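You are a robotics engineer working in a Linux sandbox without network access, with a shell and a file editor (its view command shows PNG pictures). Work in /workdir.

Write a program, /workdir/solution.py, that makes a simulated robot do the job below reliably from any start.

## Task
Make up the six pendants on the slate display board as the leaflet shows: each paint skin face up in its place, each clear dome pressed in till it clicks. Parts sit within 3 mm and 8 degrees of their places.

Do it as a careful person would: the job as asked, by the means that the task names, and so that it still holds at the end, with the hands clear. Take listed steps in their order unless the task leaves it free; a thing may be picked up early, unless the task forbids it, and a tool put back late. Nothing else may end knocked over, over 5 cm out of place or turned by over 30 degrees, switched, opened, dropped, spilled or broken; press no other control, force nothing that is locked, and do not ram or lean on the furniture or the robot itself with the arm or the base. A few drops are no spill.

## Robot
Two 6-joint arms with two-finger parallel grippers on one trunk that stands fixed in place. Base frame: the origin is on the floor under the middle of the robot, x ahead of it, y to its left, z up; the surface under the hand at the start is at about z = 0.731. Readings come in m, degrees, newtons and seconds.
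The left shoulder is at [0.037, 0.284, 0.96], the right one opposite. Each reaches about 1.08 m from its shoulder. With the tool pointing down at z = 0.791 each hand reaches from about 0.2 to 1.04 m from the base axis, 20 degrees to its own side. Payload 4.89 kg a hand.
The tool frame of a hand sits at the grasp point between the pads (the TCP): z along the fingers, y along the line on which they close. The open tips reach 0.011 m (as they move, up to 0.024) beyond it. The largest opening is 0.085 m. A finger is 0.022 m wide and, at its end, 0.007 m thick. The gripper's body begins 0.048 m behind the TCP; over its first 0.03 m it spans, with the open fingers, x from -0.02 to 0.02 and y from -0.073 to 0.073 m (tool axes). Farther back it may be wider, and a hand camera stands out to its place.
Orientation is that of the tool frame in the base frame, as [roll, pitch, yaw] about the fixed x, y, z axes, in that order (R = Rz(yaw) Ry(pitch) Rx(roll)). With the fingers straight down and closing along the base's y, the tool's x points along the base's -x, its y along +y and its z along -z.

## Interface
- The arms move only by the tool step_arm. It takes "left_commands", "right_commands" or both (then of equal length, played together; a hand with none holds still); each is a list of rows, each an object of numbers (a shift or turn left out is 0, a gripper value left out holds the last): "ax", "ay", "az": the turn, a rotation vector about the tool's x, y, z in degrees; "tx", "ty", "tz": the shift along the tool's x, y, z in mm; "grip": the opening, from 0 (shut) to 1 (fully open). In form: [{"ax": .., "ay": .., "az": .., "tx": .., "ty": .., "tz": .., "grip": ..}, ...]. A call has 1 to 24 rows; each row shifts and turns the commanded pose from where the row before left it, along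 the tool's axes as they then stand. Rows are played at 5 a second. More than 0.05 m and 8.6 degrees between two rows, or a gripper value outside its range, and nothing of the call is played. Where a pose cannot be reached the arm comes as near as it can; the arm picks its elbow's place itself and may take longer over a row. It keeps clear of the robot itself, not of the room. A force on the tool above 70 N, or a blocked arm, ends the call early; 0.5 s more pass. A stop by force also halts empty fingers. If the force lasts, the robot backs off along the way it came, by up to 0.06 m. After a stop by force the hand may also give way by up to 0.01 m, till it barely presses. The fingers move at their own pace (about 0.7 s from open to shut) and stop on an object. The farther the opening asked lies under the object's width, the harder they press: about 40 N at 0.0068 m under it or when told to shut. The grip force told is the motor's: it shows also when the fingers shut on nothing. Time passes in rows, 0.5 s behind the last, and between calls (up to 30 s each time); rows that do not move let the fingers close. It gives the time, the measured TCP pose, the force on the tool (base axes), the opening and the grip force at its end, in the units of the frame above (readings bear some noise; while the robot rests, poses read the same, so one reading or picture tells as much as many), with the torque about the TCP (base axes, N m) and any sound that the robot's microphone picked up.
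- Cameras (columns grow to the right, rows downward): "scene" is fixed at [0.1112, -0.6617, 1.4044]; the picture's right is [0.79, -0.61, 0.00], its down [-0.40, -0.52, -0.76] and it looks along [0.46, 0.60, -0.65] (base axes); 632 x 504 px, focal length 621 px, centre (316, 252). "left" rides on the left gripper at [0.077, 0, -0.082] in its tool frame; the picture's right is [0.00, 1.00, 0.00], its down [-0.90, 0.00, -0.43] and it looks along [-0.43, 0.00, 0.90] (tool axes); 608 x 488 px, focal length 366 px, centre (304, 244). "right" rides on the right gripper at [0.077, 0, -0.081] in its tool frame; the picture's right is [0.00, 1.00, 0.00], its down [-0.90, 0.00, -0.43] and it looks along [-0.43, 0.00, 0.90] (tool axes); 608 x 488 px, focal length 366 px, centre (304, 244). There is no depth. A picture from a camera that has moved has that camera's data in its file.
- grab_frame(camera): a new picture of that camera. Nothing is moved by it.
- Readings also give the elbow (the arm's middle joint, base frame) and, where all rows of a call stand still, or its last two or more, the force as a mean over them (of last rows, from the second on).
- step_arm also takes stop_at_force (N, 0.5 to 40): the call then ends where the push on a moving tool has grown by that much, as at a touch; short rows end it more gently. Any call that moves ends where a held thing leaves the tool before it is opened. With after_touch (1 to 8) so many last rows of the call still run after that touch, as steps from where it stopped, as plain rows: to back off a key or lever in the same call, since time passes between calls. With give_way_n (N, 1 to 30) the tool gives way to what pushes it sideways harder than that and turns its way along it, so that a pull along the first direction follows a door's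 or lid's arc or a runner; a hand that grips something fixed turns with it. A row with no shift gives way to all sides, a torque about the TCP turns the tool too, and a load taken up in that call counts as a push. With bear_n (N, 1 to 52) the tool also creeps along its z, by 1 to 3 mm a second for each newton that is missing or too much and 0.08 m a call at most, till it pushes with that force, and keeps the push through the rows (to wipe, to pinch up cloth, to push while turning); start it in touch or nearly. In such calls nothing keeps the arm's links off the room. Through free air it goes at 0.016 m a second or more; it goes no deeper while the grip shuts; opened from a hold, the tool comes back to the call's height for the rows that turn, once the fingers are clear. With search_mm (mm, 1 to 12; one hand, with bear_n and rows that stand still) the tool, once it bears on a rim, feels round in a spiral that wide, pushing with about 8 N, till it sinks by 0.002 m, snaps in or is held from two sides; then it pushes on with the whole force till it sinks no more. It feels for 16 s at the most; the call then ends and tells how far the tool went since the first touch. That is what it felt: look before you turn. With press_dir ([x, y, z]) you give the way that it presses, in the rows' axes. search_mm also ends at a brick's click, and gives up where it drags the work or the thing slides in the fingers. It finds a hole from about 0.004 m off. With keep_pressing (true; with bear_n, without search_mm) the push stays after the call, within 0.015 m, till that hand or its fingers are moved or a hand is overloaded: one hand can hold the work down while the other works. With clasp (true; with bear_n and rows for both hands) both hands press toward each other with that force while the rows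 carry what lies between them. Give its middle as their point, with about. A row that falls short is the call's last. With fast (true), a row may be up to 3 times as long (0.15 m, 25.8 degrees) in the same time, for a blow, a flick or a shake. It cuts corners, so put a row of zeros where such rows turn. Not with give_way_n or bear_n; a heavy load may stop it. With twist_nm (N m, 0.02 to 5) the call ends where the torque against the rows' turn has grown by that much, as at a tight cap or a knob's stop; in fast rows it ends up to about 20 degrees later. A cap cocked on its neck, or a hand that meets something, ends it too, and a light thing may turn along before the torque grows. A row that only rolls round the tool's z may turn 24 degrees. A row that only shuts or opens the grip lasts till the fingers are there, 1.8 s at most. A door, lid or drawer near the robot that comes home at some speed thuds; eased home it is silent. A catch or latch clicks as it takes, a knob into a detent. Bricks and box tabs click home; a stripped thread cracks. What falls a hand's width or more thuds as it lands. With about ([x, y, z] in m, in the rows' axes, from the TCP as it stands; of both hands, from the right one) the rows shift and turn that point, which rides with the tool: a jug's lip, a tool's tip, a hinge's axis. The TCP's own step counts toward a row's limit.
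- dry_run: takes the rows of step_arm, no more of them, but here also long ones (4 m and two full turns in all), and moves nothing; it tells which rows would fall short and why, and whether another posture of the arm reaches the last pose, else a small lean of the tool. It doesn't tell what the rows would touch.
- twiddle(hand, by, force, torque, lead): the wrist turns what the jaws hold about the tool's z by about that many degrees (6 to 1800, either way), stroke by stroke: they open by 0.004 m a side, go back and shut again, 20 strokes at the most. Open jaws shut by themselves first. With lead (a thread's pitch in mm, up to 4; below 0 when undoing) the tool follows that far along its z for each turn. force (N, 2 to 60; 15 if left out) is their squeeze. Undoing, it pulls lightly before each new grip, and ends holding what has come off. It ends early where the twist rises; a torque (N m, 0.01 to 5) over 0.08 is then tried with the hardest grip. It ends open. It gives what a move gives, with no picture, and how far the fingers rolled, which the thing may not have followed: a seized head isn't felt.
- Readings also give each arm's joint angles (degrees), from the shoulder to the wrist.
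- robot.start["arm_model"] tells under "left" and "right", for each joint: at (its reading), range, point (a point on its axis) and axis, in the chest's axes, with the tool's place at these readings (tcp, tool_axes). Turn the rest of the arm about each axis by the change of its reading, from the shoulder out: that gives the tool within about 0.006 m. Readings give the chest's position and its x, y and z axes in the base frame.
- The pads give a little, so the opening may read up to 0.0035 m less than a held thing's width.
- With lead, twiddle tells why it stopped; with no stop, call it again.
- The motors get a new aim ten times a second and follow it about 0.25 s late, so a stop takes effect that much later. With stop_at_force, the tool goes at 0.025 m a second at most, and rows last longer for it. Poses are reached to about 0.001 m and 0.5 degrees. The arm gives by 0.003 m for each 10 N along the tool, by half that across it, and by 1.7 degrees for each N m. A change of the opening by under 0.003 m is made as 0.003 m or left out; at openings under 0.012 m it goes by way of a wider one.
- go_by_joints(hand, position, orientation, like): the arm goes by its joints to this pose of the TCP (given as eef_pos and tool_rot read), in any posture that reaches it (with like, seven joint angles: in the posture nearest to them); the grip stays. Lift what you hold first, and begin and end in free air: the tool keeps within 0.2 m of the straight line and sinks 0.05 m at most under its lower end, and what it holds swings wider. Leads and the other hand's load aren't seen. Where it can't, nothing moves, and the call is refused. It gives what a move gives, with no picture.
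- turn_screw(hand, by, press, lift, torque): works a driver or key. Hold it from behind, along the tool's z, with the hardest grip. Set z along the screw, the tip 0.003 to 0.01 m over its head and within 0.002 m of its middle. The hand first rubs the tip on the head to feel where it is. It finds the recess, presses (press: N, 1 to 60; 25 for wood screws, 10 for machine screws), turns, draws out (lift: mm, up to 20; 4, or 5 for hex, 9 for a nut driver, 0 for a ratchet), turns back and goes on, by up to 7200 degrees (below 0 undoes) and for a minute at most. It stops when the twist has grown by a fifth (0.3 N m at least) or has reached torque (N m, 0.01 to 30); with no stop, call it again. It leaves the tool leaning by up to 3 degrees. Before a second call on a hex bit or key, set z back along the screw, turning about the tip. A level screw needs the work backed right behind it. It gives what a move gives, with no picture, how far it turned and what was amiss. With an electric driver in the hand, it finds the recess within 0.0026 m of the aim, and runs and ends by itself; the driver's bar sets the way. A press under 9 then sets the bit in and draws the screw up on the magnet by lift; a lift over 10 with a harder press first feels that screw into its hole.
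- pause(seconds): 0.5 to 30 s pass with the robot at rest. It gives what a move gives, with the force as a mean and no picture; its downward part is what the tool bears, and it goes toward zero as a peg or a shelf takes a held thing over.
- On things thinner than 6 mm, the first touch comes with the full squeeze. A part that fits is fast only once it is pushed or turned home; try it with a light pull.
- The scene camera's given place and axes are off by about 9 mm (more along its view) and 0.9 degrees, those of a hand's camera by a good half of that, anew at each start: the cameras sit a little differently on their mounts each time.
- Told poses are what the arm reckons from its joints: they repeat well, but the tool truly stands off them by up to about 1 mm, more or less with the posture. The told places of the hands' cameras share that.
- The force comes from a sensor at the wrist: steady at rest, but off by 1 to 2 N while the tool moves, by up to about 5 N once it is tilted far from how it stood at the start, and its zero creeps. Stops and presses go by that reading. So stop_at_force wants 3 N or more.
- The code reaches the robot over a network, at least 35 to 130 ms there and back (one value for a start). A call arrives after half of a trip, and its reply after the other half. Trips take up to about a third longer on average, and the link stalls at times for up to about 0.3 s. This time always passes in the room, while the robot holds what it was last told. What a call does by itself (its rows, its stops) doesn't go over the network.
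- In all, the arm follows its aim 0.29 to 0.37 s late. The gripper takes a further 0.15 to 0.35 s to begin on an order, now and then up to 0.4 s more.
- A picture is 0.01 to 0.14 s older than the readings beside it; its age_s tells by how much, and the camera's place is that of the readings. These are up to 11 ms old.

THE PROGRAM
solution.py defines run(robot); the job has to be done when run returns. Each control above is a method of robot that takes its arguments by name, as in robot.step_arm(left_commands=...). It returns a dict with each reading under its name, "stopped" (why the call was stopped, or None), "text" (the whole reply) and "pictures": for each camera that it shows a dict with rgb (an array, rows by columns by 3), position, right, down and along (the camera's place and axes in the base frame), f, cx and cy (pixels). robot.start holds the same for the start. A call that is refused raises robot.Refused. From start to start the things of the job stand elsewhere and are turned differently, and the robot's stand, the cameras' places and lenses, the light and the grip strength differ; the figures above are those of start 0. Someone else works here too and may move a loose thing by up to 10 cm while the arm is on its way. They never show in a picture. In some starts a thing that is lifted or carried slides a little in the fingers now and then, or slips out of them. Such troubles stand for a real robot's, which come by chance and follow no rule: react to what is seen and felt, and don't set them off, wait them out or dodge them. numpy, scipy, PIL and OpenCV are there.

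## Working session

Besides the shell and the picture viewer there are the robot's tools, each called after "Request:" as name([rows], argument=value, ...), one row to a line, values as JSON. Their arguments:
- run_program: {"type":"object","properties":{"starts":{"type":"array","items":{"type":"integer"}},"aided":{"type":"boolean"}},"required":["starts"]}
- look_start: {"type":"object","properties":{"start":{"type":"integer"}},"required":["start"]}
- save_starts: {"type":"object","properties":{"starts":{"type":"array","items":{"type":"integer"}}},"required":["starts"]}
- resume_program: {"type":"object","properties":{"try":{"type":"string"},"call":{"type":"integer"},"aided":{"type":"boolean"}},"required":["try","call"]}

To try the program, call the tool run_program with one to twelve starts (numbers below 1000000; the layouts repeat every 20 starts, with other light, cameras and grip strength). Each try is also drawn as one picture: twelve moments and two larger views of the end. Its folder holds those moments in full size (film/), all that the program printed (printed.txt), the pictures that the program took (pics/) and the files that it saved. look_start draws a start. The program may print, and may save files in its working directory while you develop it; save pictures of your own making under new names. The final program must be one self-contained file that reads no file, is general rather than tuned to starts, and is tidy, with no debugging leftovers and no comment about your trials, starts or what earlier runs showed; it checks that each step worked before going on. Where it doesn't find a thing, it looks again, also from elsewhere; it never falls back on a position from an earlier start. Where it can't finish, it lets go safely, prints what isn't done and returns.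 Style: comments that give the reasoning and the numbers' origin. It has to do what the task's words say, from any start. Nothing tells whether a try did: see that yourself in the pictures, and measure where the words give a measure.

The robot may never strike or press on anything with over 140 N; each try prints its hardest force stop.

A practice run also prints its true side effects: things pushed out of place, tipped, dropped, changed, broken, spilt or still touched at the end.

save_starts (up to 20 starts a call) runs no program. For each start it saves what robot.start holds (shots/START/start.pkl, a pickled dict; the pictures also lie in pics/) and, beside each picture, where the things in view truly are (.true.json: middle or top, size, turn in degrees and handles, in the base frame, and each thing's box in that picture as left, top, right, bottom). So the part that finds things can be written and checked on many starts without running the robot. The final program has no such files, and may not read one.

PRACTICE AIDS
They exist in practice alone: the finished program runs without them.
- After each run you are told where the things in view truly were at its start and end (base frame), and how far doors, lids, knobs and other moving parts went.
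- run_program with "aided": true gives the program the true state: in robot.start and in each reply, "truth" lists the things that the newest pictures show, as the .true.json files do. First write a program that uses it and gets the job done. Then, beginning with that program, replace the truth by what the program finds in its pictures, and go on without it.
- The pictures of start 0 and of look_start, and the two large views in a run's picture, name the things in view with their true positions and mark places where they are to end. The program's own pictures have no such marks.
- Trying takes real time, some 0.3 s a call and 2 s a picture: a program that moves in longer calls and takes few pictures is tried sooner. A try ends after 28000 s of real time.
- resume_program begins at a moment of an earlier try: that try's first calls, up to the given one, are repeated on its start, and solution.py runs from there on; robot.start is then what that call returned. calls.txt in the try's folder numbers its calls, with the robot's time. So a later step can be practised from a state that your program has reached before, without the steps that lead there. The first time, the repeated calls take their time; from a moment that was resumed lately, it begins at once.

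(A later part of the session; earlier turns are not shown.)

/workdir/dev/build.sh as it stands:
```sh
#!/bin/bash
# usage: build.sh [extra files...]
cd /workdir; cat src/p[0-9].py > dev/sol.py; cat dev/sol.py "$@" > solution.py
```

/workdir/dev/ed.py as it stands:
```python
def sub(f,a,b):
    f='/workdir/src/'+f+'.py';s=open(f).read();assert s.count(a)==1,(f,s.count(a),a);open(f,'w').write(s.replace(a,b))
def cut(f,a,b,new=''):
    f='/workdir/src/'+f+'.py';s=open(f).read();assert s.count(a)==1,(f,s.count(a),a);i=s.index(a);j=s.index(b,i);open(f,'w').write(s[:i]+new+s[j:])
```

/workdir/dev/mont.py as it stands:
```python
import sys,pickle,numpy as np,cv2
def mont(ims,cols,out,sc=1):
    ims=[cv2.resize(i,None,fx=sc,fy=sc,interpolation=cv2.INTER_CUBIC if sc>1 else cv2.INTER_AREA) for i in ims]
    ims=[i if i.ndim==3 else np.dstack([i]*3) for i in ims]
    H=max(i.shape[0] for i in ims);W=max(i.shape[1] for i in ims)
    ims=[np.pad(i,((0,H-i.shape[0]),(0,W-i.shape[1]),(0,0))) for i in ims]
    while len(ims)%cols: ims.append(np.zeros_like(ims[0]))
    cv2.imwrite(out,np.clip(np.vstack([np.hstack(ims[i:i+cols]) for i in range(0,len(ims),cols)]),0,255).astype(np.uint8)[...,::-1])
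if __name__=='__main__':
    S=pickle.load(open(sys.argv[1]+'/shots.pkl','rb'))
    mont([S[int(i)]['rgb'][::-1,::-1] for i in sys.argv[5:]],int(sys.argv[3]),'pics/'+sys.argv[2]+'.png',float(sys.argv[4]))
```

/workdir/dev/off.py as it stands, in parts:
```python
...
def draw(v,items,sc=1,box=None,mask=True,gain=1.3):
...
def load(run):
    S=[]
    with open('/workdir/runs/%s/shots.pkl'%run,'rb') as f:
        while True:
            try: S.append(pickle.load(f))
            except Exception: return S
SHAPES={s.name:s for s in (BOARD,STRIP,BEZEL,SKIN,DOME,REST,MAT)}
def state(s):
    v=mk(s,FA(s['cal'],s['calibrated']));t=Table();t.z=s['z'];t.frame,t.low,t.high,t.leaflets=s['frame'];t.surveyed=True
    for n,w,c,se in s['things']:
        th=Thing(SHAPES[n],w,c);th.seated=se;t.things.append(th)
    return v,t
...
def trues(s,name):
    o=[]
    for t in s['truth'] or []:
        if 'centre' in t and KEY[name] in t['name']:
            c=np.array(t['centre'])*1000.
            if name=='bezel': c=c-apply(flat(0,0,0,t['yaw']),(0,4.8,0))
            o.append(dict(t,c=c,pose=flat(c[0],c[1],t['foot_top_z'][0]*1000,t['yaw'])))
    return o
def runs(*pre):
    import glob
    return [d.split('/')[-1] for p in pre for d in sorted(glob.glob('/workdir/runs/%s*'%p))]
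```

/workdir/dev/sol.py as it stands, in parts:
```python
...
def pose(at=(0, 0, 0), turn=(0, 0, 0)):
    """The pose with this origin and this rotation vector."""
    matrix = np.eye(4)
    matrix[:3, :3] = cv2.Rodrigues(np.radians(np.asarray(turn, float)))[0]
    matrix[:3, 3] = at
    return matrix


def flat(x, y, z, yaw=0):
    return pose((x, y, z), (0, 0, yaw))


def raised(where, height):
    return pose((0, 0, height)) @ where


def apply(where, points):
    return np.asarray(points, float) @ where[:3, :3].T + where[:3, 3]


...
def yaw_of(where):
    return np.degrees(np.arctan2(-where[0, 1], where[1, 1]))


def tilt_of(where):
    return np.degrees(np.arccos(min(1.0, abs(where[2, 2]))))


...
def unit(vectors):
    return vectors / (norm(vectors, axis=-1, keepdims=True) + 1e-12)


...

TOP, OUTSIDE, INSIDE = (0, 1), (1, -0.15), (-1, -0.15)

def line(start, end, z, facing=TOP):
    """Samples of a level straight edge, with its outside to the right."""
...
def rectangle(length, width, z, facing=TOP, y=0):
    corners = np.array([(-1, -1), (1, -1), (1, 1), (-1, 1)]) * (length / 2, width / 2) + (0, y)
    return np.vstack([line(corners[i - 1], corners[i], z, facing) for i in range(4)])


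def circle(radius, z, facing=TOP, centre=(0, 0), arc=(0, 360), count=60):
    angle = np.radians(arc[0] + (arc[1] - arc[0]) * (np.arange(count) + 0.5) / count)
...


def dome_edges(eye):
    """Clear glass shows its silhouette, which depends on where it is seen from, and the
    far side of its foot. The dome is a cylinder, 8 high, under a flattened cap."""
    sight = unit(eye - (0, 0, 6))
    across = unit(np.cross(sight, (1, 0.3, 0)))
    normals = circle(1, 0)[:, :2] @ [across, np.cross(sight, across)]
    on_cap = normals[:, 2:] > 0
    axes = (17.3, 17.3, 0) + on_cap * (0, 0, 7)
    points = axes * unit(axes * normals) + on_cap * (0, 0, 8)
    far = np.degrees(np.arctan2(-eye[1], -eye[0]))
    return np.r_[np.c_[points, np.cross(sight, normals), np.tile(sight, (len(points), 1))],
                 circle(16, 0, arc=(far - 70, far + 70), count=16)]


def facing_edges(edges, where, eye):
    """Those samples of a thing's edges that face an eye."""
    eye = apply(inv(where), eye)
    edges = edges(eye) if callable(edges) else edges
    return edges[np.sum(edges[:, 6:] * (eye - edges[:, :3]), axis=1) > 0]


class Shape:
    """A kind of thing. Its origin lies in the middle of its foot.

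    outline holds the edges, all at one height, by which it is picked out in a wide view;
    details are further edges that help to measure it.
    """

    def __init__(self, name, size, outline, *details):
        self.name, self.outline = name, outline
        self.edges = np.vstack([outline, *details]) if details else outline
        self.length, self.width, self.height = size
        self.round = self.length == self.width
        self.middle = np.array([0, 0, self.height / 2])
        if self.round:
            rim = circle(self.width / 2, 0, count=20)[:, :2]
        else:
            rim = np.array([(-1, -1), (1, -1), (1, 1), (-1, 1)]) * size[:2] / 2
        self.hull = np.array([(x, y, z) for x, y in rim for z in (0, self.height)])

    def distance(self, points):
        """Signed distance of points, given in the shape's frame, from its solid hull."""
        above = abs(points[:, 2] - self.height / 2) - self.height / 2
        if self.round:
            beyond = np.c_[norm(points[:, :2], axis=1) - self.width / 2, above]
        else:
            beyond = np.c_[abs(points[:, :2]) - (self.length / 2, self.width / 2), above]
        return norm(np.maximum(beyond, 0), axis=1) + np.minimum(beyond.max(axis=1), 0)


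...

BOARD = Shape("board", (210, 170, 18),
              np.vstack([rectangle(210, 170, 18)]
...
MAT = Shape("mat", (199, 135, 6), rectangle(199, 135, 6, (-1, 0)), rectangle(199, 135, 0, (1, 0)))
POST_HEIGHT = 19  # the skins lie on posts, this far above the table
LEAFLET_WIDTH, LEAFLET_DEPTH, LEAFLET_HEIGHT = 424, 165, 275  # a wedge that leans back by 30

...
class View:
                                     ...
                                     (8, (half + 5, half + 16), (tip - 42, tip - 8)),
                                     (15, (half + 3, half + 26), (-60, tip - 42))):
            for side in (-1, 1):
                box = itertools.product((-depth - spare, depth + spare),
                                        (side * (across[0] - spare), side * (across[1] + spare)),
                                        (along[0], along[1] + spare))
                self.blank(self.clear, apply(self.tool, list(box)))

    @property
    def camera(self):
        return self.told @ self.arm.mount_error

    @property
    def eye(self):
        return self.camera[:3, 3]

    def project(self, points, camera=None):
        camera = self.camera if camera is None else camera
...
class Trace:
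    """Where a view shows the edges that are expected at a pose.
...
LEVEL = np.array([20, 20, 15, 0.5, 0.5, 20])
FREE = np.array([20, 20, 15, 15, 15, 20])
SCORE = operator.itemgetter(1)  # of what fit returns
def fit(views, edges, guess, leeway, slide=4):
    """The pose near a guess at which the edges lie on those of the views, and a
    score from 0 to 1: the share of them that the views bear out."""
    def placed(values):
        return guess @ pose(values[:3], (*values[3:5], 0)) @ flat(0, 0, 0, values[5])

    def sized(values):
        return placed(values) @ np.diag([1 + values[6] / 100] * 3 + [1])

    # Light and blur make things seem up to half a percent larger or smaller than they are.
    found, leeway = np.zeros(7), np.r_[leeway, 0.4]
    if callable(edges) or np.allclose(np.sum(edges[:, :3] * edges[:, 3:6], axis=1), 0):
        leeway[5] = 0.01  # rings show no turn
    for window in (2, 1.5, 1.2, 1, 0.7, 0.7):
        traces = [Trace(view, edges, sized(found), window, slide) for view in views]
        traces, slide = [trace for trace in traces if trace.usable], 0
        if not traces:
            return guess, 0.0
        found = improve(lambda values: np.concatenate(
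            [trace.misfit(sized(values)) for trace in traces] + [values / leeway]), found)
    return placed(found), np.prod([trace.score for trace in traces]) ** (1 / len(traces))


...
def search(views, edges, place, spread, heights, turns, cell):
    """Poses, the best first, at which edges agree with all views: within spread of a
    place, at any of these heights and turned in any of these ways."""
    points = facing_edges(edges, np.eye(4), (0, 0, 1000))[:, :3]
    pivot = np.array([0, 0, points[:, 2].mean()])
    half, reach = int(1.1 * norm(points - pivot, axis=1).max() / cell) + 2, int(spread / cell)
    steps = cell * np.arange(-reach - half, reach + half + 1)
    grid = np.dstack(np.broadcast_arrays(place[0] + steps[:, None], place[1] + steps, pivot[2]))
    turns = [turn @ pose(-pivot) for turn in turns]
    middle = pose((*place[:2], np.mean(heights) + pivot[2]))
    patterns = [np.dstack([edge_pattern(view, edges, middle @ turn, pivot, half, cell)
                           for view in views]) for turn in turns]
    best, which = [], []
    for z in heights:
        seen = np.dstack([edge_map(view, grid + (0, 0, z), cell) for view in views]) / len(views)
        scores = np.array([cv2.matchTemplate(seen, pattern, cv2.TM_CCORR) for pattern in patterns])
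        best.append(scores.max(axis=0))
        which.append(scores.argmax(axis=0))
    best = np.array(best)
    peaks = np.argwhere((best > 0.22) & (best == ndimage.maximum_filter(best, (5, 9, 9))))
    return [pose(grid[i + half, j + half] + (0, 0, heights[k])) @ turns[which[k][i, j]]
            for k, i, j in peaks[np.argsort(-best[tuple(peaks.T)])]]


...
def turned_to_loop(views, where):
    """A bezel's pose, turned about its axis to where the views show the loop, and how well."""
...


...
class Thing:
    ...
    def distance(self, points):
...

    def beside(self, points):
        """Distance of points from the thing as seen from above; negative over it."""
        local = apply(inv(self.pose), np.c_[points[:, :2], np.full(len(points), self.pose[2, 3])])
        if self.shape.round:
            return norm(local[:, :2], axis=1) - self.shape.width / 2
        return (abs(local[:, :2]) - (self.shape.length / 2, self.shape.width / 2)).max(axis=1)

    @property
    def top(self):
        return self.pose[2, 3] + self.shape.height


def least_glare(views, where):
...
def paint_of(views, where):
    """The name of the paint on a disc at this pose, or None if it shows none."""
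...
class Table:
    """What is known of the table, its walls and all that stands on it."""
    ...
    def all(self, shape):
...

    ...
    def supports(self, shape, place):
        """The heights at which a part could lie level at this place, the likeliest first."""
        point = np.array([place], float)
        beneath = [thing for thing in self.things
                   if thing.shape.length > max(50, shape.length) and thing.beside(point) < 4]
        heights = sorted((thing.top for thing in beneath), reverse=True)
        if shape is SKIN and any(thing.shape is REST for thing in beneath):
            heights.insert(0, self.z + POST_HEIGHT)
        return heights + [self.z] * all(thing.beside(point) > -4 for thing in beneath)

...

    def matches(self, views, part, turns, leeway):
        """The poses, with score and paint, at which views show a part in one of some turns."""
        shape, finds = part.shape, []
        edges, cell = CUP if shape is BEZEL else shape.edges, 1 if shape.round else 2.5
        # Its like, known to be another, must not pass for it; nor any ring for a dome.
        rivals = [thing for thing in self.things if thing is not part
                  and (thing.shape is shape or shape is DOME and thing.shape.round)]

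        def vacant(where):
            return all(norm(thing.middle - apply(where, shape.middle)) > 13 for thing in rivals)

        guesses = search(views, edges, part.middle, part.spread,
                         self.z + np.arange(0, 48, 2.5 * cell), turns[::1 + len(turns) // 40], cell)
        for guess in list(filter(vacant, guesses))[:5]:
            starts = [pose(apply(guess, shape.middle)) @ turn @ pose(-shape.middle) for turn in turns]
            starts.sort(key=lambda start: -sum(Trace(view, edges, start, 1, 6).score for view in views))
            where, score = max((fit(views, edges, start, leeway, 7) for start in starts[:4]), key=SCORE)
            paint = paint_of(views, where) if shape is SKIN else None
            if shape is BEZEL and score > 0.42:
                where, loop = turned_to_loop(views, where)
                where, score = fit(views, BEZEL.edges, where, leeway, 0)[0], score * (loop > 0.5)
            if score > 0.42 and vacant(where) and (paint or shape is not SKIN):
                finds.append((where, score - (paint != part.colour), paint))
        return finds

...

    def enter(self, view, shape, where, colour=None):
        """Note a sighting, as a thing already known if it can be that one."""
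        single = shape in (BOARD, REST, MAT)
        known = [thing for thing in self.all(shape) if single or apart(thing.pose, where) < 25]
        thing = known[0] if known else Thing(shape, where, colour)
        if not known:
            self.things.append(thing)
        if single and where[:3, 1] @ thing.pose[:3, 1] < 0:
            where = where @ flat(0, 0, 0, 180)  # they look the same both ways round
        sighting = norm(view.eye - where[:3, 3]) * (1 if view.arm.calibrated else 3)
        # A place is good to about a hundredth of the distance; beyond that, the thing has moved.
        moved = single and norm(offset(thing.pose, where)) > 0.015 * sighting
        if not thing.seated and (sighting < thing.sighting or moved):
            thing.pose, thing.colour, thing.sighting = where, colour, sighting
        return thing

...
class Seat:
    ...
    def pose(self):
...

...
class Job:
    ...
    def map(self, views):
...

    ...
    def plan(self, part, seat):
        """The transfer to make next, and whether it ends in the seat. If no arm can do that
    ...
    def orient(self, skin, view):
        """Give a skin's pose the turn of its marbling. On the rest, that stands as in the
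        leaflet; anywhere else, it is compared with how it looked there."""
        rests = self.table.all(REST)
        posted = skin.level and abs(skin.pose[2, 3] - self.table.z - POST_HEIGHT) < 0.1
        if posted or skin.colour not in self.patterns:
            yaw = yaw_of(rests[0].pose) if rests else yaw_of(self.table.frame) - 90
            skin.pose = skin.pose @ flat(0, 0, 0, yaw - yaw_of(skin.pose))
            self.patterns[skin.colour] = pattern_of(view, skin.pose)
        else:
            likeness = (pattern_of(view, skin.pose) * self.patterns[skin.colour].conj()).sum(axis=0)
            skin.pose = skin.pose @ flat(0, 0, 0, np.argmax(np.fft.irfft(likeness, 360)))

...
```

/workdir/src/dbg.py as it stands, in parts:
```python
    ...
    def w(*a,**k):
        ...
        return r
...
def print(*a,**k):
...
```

View /workdir/pics/a.png

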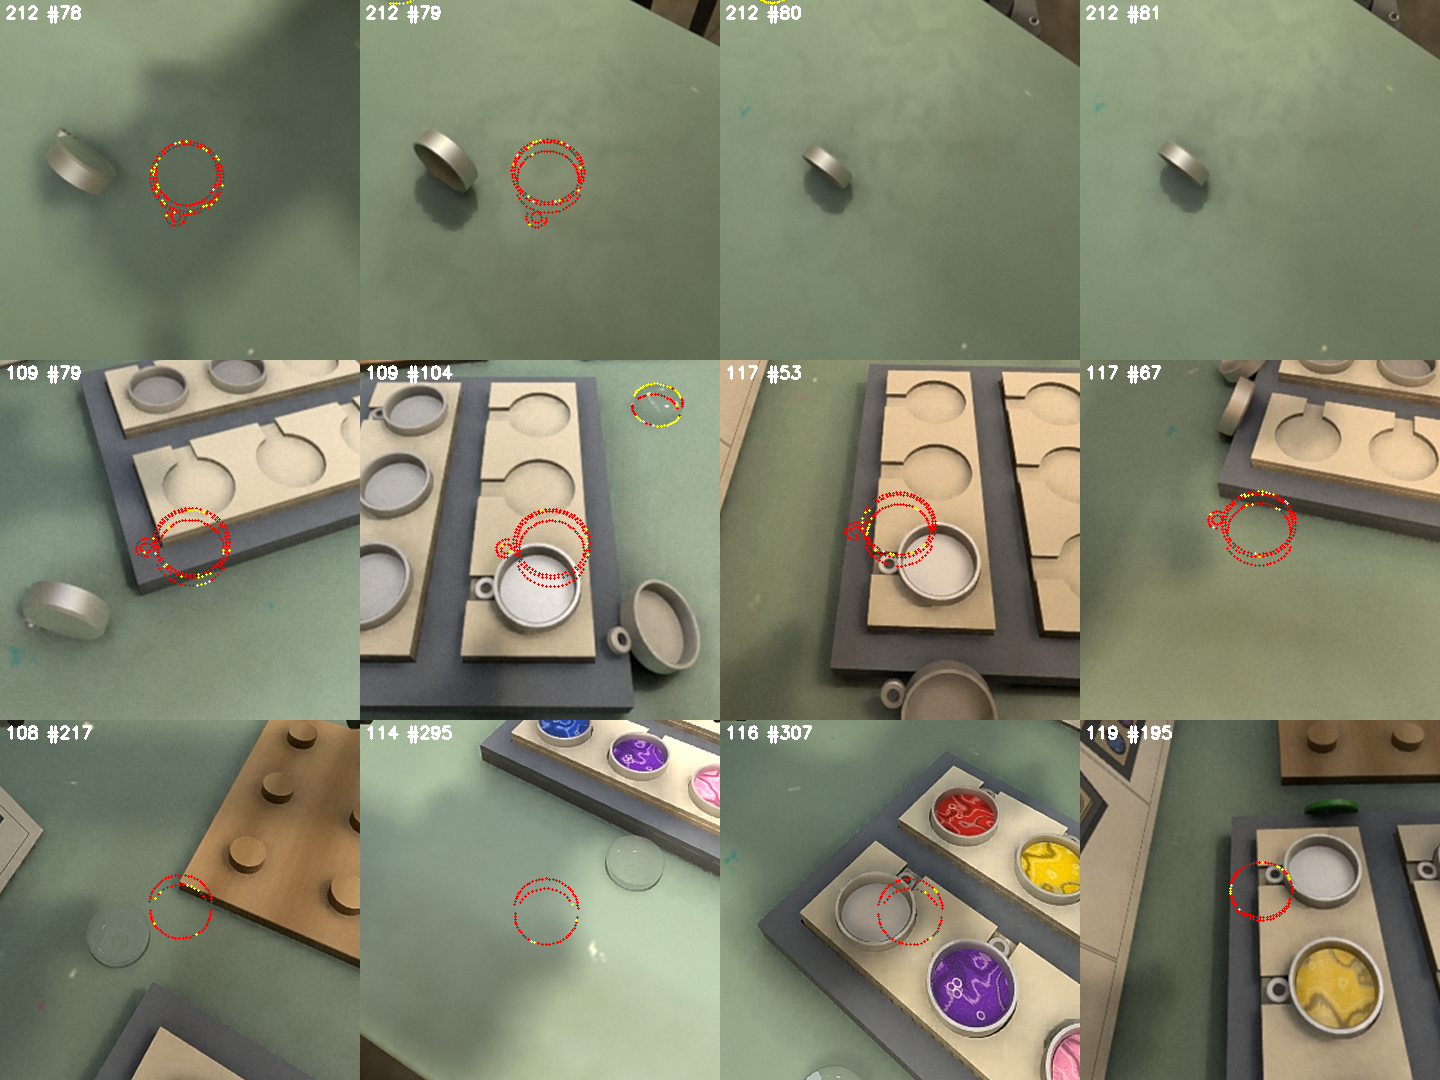

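```bash
cd /workdir; mkdir -p bak; cp -r src bak/src_018; cd dev; cat ed.py; python - <<'E'
from ed import *
sub('p1','''    return np.degrees(np.arccos(min(1.0, abs(where[2, 2]))))''','''    return np.degrees(np.arccos(np.clip(where[2, 2], -1, 1)))''')
cut('p1','def dome_edges','def facing_edges','''def flanks(radius, low, high, eye):
    """The straight sides of a cylinder's silhouette, which show unless it is seen end on."""
    aside = radius * unit(np.cross(eye, (0, 0, 1)))
    heights = np.arange(low + 1, high, 1.5) if abs(unit(eye)[2]) < 0.6 else []
    return np.reshape([(*(side * aside[:2]), z, 0, 0, 1, *eye) for side in (-1, 1) for z in heights],
                      (-1, 9))


def puck(radius, low, high, *details):
    """The edges of a short cylinder, as a function of the eye that they are seen from."""
    above = np.vstack([circle(radius, high), circle(radius, low, OUTSIDE), *details])
    below = np.vstack([circle(radius, low, BOTTOM), circle(radius, high, (1, 0.15)), *details])
    return lambda eye: np.r_[above if eye[2] > high else below, flanks(radius, low, high, eye)]


def dome_edges(eye):
    """A dome is a cylinder, 8 high, under a flattened cap. Being clear, it shows little
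    more than its silhouette and its foot, whose far side the glass draws in a little."""
    sight = unit(eye - (0, 0, 6))
    across = unit(np.cross(sight, (1, 0.3, 0)))
    normals = circle(1, 0)[:, :2] @ [across, np.cross(sight, across)]
    normals, axes = normals[normals[:, 2] > 0], np.array([17.3, 17.3, 7])
    cap = np.c_[axes * unit(axes * normals) + (0, 0, 8), np.cross(sight, normals), sight + 0 * normals]
    facing = TOP if eye[2] > 0 else BOTTOM
    outer = np.degrees(np.arctan2(eye[1] * facing[1], eye[0] * facing[1]))
    return np.r_[cap, flanks(17.3, 0, 8, eye),
                 circle(17.3, 0, facing, arc=(outer - 90, outer + 90), count=30),
                 circle(16 if eye[2] > 0 else 17, 0, facing, arc=(outer + 110, outer + 250), count=16)]


''')
sub('p1','TOP, OUTSIDE, INSIDE = (0, 1), (1, -0.15), (-1, -0.15)','TOP, BOTTOM, OUTSIDE = (0, 1), (0, -1), (1, -0.15)')
cut('p1','class Shape','    def distance','''class Shape:
    """A kind of thing. Its origin lies in the middle of its foot. It is measured by its
    edges; the outline holds those on its top, by which it is picked out in a wide view."""

    def __init__(self, name, size, edges):
        self.name, self.edges = name, edges
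        self.length, self.width, self.height = size
        self.round = self.length == self.width
        self.middle = np.array([0, 0, self.height / 2])
        outline = edges(OVERHEAD) if callable(edges) else edges
        self.outline = outline[outline[:, 2] == self.height]
        if self.round:
            rim = circle(self.width / 2, 0, count=20)[:, :2]
        else:
            corners = CORNERS * size[:2] / 2
            rim = np.linspace(corners, np.roll(corners, 1, axis=0), 5, endpoint=False).reshape(-1, 2)
        self.hull = np.array([(x, y, z) for x, y in rim for z in (0, self.height)])

    def bottom(self, where):
        """Height of the lowest point at a pose."""
        return apply(where, self.hull)[:, 2].min()

''')
sub('p1','''    corners = np.array([(-1, -1), (1, -1), (1, 1), (-1, 1)]) * (length / 2, width / 2) + (0, y)''','''    corners = CORNERS * (length / 2, width / 2) + (0, y)''')
sub('p1','''TOP, BOTTOM, OUTSIDE = (0, 1), (0, -1), (1, -0.15)
''','''TOP, BOTTOM, OUTSIDE = (0, 1), (0, -1), (1, -0.15)
CORNERS = np.array([(-1, -1), (1, -1), (1, 1), (-1, 1)])
OVERHEAD = np.array([0, 0, 1000])
''')
cut('p1','BOARD = Shape','POST_HEIGHT = ','''BOARD = Shape("board", (210, 170, 18), np.vstack(
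    [rectangle(210, 170, 18), rectangle(210, 170, 0, OUTSIDE)]
    + [rectangle(177.2, 59.2, 18, y=y) for y in (40, -40)]))
STRIP = Shape("strip", (176, 58, 14), np.vstack(
    [line((-88, 29), (-88, -29), 14), line((-88, -29), (88, -29), 14), line((88, -29), (88, 29), 14)]
    + [line((min(88, x + 22), 29), (max(-88, x - 22), 29), 14) for x in (-87, -29, 29, 87)]
    + [circle(20.6, 14, centre=(x, -4), arc=(112, 428), count=30) for x in (-58, 0, 58)]
    + [line((x + side, 17), (x + side, 28), 14) for x in (-58, 0, 58) for side in (-6.25, 6.25)]))
LOOP = np.vstack([circle(radius, z, facing, (0, 24.4), arc, count)
                  for z, facing in ((4.3, TOP), (1, BOTTOM))
                  for radius, arc, count in ((5.3, (-20, 200), 12), (2.75, (0, 360), 10))])
HOLLOW = np.r_[circle(18.45, 12), circle(17.5, 3.5, (-1, 0))]
CUP = puck(20, 2, 12, HOLLOW)  # a bezel without its loop
BEZEL = Shape("bezel", (40, 40, 12), lambda eye: np.r_[CUP(eye), LOOP])
SKIN = Shape("skin", (34, 34, 4), puck(17, 0.6, 3.8))
DOME = Shape("dome", (34.6, 34.6, 15), dome_edges)
REST = Shape("skin rest", (188, 124, 10),
             np.r_[rectangle(188, 124, 10), rectangle(188, 124, 0, OUTSIDE)])
MAT = Shape("mat", (199, 135, 6),
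            np.r_[rectangle(199, 135, 6, (-1, 0)), rectangle(199, 135, 0, (1, 0))])
POST = Shape("post", (20, 20, 19), circle(10, 19))  # the skins lie on six of these
POSTS = [flat(x, y, 0) for x in (-62, 0, 62) for y in (-31, 31)]
''')
sub('p1','POST_HEIGHT = 19  # the skins lie on posts, this far above the table\n','')
sub('p1','''circle(radius, high, (1, 0.15)), *details])''','''circle(radius, high, (1, 0.15))])''')
sub('p2','''    if callable(edges) or np.allclose(np.sum(edges[:, :3] * edges[:, 3:6], axis=1), 0):''','''    plan = facing_edges(edges, np.eye(4), OVERHEAD)
    if np.allclose(np.sum(plan[:, :2] * plan[:, 3:5], axis=1), 0):''')
sub('p2','np.eye(4), (0, 0, 1000))','np.eye(4), OVERHEAD)')
sub('p3','self.z + POST_HEIGHT','self.z + POST.height')
sub('p5','self.table.z - POST_HEIGHT','self.table.z - POST.height')
cut('p3','    def beside(self, points):','    @property\n    def top','''    def beside(self, points):
        """Distance of points from the thing as seen from above; negative over it."""
        local = (points - self.middle[:points.shape[-1]])[..., :2] @ flat(0, 0, 0, yaw_of(self.pose))[:2, :2]
        if self.shape.round:
            return norm(local, axis=-1) - self.shape.width / 2
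        return (abs(local) - (self.shape.length / 2, self.shape.width / 2)).max(axis=-1)

    @property
    def overturned(self):
        return tilt_of(self.pose) > 50

''')
cut('p3','    def matches(self','    def enter(self','''    def gap_under(self, shape, where):
        """How far a part at this pose would float over the nearest support, or sink into it."""
        return min((shape.bottom(where) - height
                    for height in self.supports(shape, apply(where, shape.middle))), key=abs)

    def matches(self, views, part, turns, leeway):
        """The poses, with score and paint, at which views show a part in one of some turns."""
        shape, finds = part.shape, []
        edges, cell = CUP if shape is BEZEL else shape.edges, 1 if shape.round else 2.5
        # Its like, known to be another, must not pass for it; nor any ring for a dome.
        rivals = [thing for thing in self.things if thing is not part
                  and (thing.shape is shape or shape is DOME and thing.shape.round)]

        def vacant(where):
            middle = apply(where, shape.middle)
            return all(norm(thing.middle - middle) > 13 and thing.distance(middle[None]) > 0
                       for thing in rivals)

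        def fitted(start):
            where, score = fit(views, edges, start, leeway, 7)
            # Either way up a part has much the same outline, but only one way is at a likely height.
            height = apply(where, shape.middle) - shape.middle
            unlikely = abs(self.gap_under(shape, pose(height))) if leeway is LEVEL else 0
            return where, score - 0.015 * np.clip(unlikely - 1.5, 0, 4)

        # A strip looks much the same when shifted by a pocket, so the search must cover that.
        guesses = search(views, edges, part.middle, part.spread + (0 if shape.round else 60),
                         self.z + np.arange(-5, 48, 2.5 * cell), turns[::1 + len(turns) // 200], cell)
        for guess in list(filter(vacant, guesses))[:5]:
            starts = [pose(apply(guess, shape.middle)) @ turn @ pose(-shape.middle) for turn in turns]
            starts.sort(key=lambda start: -sum(Trace(view, edges, start, 1, 6).score for view in views))
            where, score = max(map(fitted, [guess] * (len(turns) > 4) + starts[:4]), key=SCORE)
            paint = paint_of(views, where) if shape is SKIN else None
            if shape is BEZEL and score > 0.42:
                where, loop = turned_to_loop(views, where)
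                where, score = fit(views, BEZEL.edges, where, leeway, 0)[0], score * (loop > 0.5)
            if score > 0.42 and vacant(where) and (paint or shape is not SKIN):
                finds.append((where, score - (paint != part.colour), paint))
        return finds

    def locate(self, views, part):
        """Measure a part in views from two sides, however it lies. Says whether it is there."""
        shape, finds = part.shape, []
        if shape.round:
            groups = [[flat(0, 0, 0, way) @ pose(turn=(tilt, 0, 0)) for tilt in tilts
                       for way in np.arange(0, 360, 360 / max(1, int(25 * np.sin(np.radians(tilt)))))]
                      for tilts in ((0, 180), range(10, 51, 10), range(60, 171, 12))]
        else:
            level = [flat(0, 0, 0, yaw_of(part.pose) + turn / 2)
                     for turn in range(-part.spread, part.spread, 6)]
            groups = [level, [turn @ pose(turn=(roll, pitch, 0)) for roll in range(-36, 37, 12)
                              for pitch in (0, 4, -4, 8, -8) for turn in level]]
        # With more freedom anything fits a little better, which must not count.
        for turns, handicap in zip(groups, (0, 0.06, 0.08)):
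            if all(score < 0.72 - handicap for _, score, _ in finds):
                finds += [(where, score - handicap, paint) for where, score, paint
                          in self.matches(views, part, turns, FREE if handicap else LEVEL)]
        if not finds:
            return False
        where, _, paint = max(finds, key=SCORE)
        part.pose, part.colour, part.spread, part.sighting = where, paint, 22, 0
        part.level = tilt_of(where) < 3
        if shape.round:
            # What it lies on tells its height better than the views do. Glass is measured
            # roughly, but clear of all edges it can only lie level.
            level = flat(*part.middle, yaw_of(where)) @ pose(turn=(0, 180 * part.overturned, 0))
            level = level @ pose(-shape.middle)
            gap = self.gap_under(shape, level)
            clear = all(thing is part or abs(thing.beside(part.middle)) > 18 for thing in self.things)
            slack = 2.5 if shape is DOME and clear else 1
            part.level = tilt_of(inv(level) @ where) < 5 * slack ** 2 and abs(gap) < 2 * slack
            if part.level:
                part.pose = raised(level, -gap)
        return True

''')
E
grep -n "beside(" ../src/p*.py
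```

```text
def sub(f,a,b):
    f='/workdir/src/'+f+'.py';s=open(f).read();assert s.count(a)==1,(f,s.count(a),a);open(f,'w').write(s.replace(a,b))
def cut(f,a,b,new=''):
    f='/workdir/src/'+f+'.py';s=open(f).read();assert s.count(a)==1,(f,s.count(a),a);i=s.index(a);j=s.index(b,i);open(f,'w').write(s[:i]+new+s[j:])
../src/p3.py:22:    def beside(self, points):
../src/p3.py:116:                explained |= thing.beside(points).reshape(explained.shape) < 8
../src/p3.py:172:                free &= thing.beside(spots) > radius
../src/p3.py:181:                   if thing.shape.length > max(50, shape.length) and thing.beside(point) < 4]
../src/p3.py:185:        return heights + [self.z] * all(thing.beside(point) > -4 for thing in beneath)
../src/p3.py:261:            clear = all(thing is part or abs(thing.beside(part.middle)) > 18 for thing in self.things)
../src/p3.py:297:                if any(thing.beside(guess[None, :3, 3]) < 0 for thing in found
../src/p5.py:69:            if thing is not part and thing.beside(part.pose[None, :3, 3]) < 110:
```

```bash
cd /workdir/dev; python - <<'E'
from ed import *
sub('p3','''            # Either way up a part has much the same outline, but only one way is at a likely height.
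            height = apply(where, shape.middle) - shape.middle
            unlikely = abs(self.gap_under(shape, pose(height))) if leeway is LEVEL else 0
            return where, score - 0.015 * np.clip(unlikely - 1.5, 0, 4)
''','''            if shape is DOME and leeway is LEVEL:
                # It has much the same outline either way up, but only one way at a likely height.
                score -= 0.015 * np.clip(abs(self.gap_under(shape, where)) - 1.5, 0, 4)
            return where, score
''')
E
./build.sh; cat > t41.py <<'E'
from off import *
import sol
C={}
def go(r,i,name,spread=80,colour=None,show=None):
    r=runs(r[:3]+'_start'+r[3:])[0]
    if r not in C: C.clear();C[r]=load(r)
    S=C[r];j=i+1;assert 'look_twice' in S[i]['why'] and 'look_twice' in S[j]['why'],(S[i]['why'],S[j]['why'])
    v,tb=state(S[j]);v0,_=state(S[i]);sh=SHAPES[name]
    ax=lambda v:v.camera[:3,:3]@pose(turn=(13,0,0))[:3,2]
    p=min(tb.all(sh),key=lambda t:sum(norm(np.cross(t.middle-w.eye,ax(w))) for w in(v,v0)));p.spread=spread;t0=time.time();F=[]
    m0=Table.matches
    def m(*a): r=m0(*a);F.append(['%.2f t%.0f z%.0f'%(s,tilt_of(w),apply(w,sh.middle)[2]-tb.z) for w,s,_ in r]);return r
    Table.matches=m;ok=tb.locate([v0,v],p);Table.matches=m0
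    print(r[-3:],i,name,ok,'tilt %.0f'%tilt_of(p.pose),p.level,p.colour or '',F,'%.1fs'%(time.time()-t0),[(p.middle-t['c'],t['tilt']) for t in trues(S[j],name) if norm(t['c']-p.middle)<20])
    if show is not None: show+=[np.ascontiguousarray(draw(w,[(sh.edges,p.pose)],2.5,120,False)) for w in(v0,v)]
    return p
if __name__=='__main__':
    I=[]
    for r,i,n in [('018212',78,'bezel'),('017109',79,'bezel'),('017109',103,'bezel'),('017117',52,'bezel'),('017108',216,'dome'),('017114',294,'dome'),('017114',392,'dome'),('017116',357,'dome'),('017119',194,'skin')]:
        for k in (0,1,-1):
            try: go(r,i+k,n,show=I);break
            except AssertionError as e: print(e)
    mont(I,6,'/workdir/pics/a.png',1)
E
python t41.py
```

```text
212 78 bezel False tilt 0 True  [[], [], []] 32.5s []
('fill/examine/look_twice', 'fill/examine/look')
('fill/examine/look', 'fill/examine/look_twice')
109 78 bezel True tilt 98 False  [[], [], ['0.45 t98 z52']] 33.4s []
109 103 bezel True tilt 31 False  [[], ['0.75 t31 z14']] 9.4s [(array([ 0.17, -0.6 , -2.91]), 31)]
117 52 bezel True tilt 95 False  [[], [], ['0.57 t95 z17', '0.52 t83 z9']] 33.4s []
108 216 dome True tilt 180 True  [['0.75 t179 z6']] 0.7s []
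114 294 dome True tilt 180 True  [['0.74 t179 z7', '0.74 t179 z7']] 0.7s []
('run/fill/pick/pick', 'fill/examine/look_twice')
114 393 dome True tilt 180 True  [['0.82 t180 z6']] 0.7s []
('run/fill/pick/pick', 'fill/examine/look_twice')
116 358 dome True tilt 180 True  [['0.77 t179 z8']] 0.7s []
119 194 skin False tilt 0 True green [[], [], []] 30.1s []
```

View /workdir/pics/a.png

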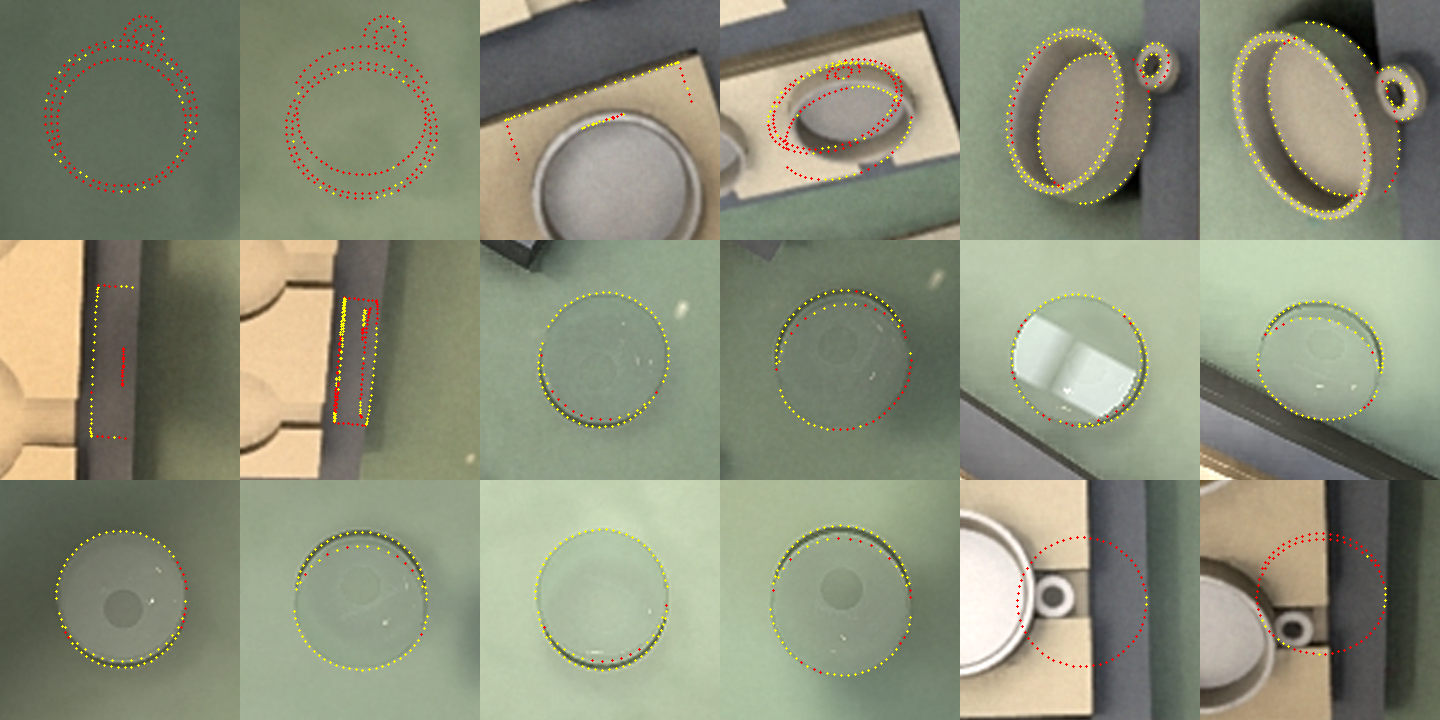

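```bash
cd /workdir/dev; cat > t42.py <<'E'
from off import *
for r in runs('017','018_start212'):
    S=load(r);last={}
    for i,s in enumerate(S):
        for t in s['truth'] or []:
            if 'centre' in t and t['tilt']>50:
                k=(t['name'],tuple(np.round(np.array(t['centre'])*1000-(0,0,s['z'])).astype(int).tolist()),t['tilt'],t['yaw'])
                if k not in last and len(last)<14: print(r[-3:],i,*k)
                last[k]=1
    del S
E
python t42.py
```

```text
109 78 pendant bezel (531, 274, 17) 90 -119.0
116 122 green paint skin disc (793, -2, 12) 180 -158.0
116 231 green paint skin disc (794, -3, 12) 180 -158.0
116 232 green paint skin disc (741, 135, 65) 180 38.0
116 233 green paint skin disc (769, 117, 28) 180 40.0
116 312 clear dome (643, 234, 8) 180 163.0
116 313 clear dome (570, 192, 60) 178 163.0
116 317 clear dome (569, 192, 8) 180 162.0
116 318 clear dome (553, 256, 59) 179 163.0
116 322 clear dome (553, 256, 8) 180 162.0
116 323 clear dome (603, 215, 60) 179 162.0
116 327 clear dome (603, 216, 8) 180 162.0
116 328 clear dome (592, 157, 60) 179 162.0
116 329 clear dome (591, 157, 8) 180 162.0
116 333 clear dome (610, 245, 60) 179 162.0
117 66 pendant bezel (509, 336, 17) 70 -24.0
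117 521 pendant bezel (509, 336, 17) 69 -24.0
117 531 pendant bezel (509, 340, 17) 83 -9.0
117 535 pendant bezel (509, 342, 16) 90 1.0
119 194 green paint skin disc (542, -78, 17) 70 -89.0
119 429 green paint skin disc (542, -78, 16) 70 -89.0
119 471 green paint skin disc (542, -78, 16) 69 -89.0
212 78 pendant bezel (532, 411, 18) 90 -69.0
```

```bash
cd /workdir/dev; cat > t43.py <<'E'
from off import *
I=[]
turns=[flat(0,0,0,w)@pose(turn=(t,0,0)) for t in (72,90,108) for w in range(0,360,15)]
for r,i,n,c in [('018_start212',78,'bezel',(532,411,20)),('017_start109',78,'bezel',(531,274,20)),('017_start117',66,'bezel',(509,336,20)),('017_start119',194,'skin',(542,-78,17))]:
    S=load(r);v,tb=state(S[i+1]);v0,_=state(S[i]);sh=SHAPES[n];V=[v0,v];e=CUP if sh is BEZEL else sh.edges
    print([[ (t['centre'],t['tilt']) for t in trues(S[k],n) if t['tilt']>50] for k in (i,i+1)]);del S
    G=search(V,e,np.array(c)+(0,0,tb.z),10,tb.z+np.arange(5,25,2.5),turns,1)
    F=[fit(V,e,g,FREE,7) for g in G[:5]]
    w,s=max(F,key=SCORE);print(r,[('%.2f'%s,int(tilt_of(w))) for w,s in F],apply(w,sh.middle)-(0,0,tb.z))
    if sh is BEZEL: w,l=turned_to_loop(V,w);print(l)
    I+=[np.ascontiguousarray(draw(x,[(sh.edges,w)],3.5,160,False)) for x in V]
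mont(I,4,'/workdir/pics/a.png',1)
E
python t43.py
```

```text
[[([0.532, 0.411, 0.762], 90)], [([0.532, 0.411, 0.762], 90)]]
018_start212 [('0.26', 74), ('0.34', 89)] [528.22 417.23  10.08]
0.4899269305504647
[[([0.531, 0.274, 0.753], 90)], [([0.531, 0.274, 0.753], 90)]]
017_start109 [('0.59', 91), ('0.30', 108), ('0.37', 90)] [527.55 270.26  19.55]
0.43833564819856696
[[([0.509, 0.336, 0.758], 70)], [([0.509, 0.336, 0.758], 70)]]
017_start117 [('0.41', 73), ('0.47', 107), ('0.30', 74), ('0.33', 69), ('0.35', 109)] [500.28 335.66  18.32]
0.694406741185962
[[([0.542, -0.078, 0.746], 70)], [([0.542, -0.078, 0.746], 70)]]
017_start119 [('0.70', 69), ('0.33', 87)] [541.56 -78.07  16.73]
```

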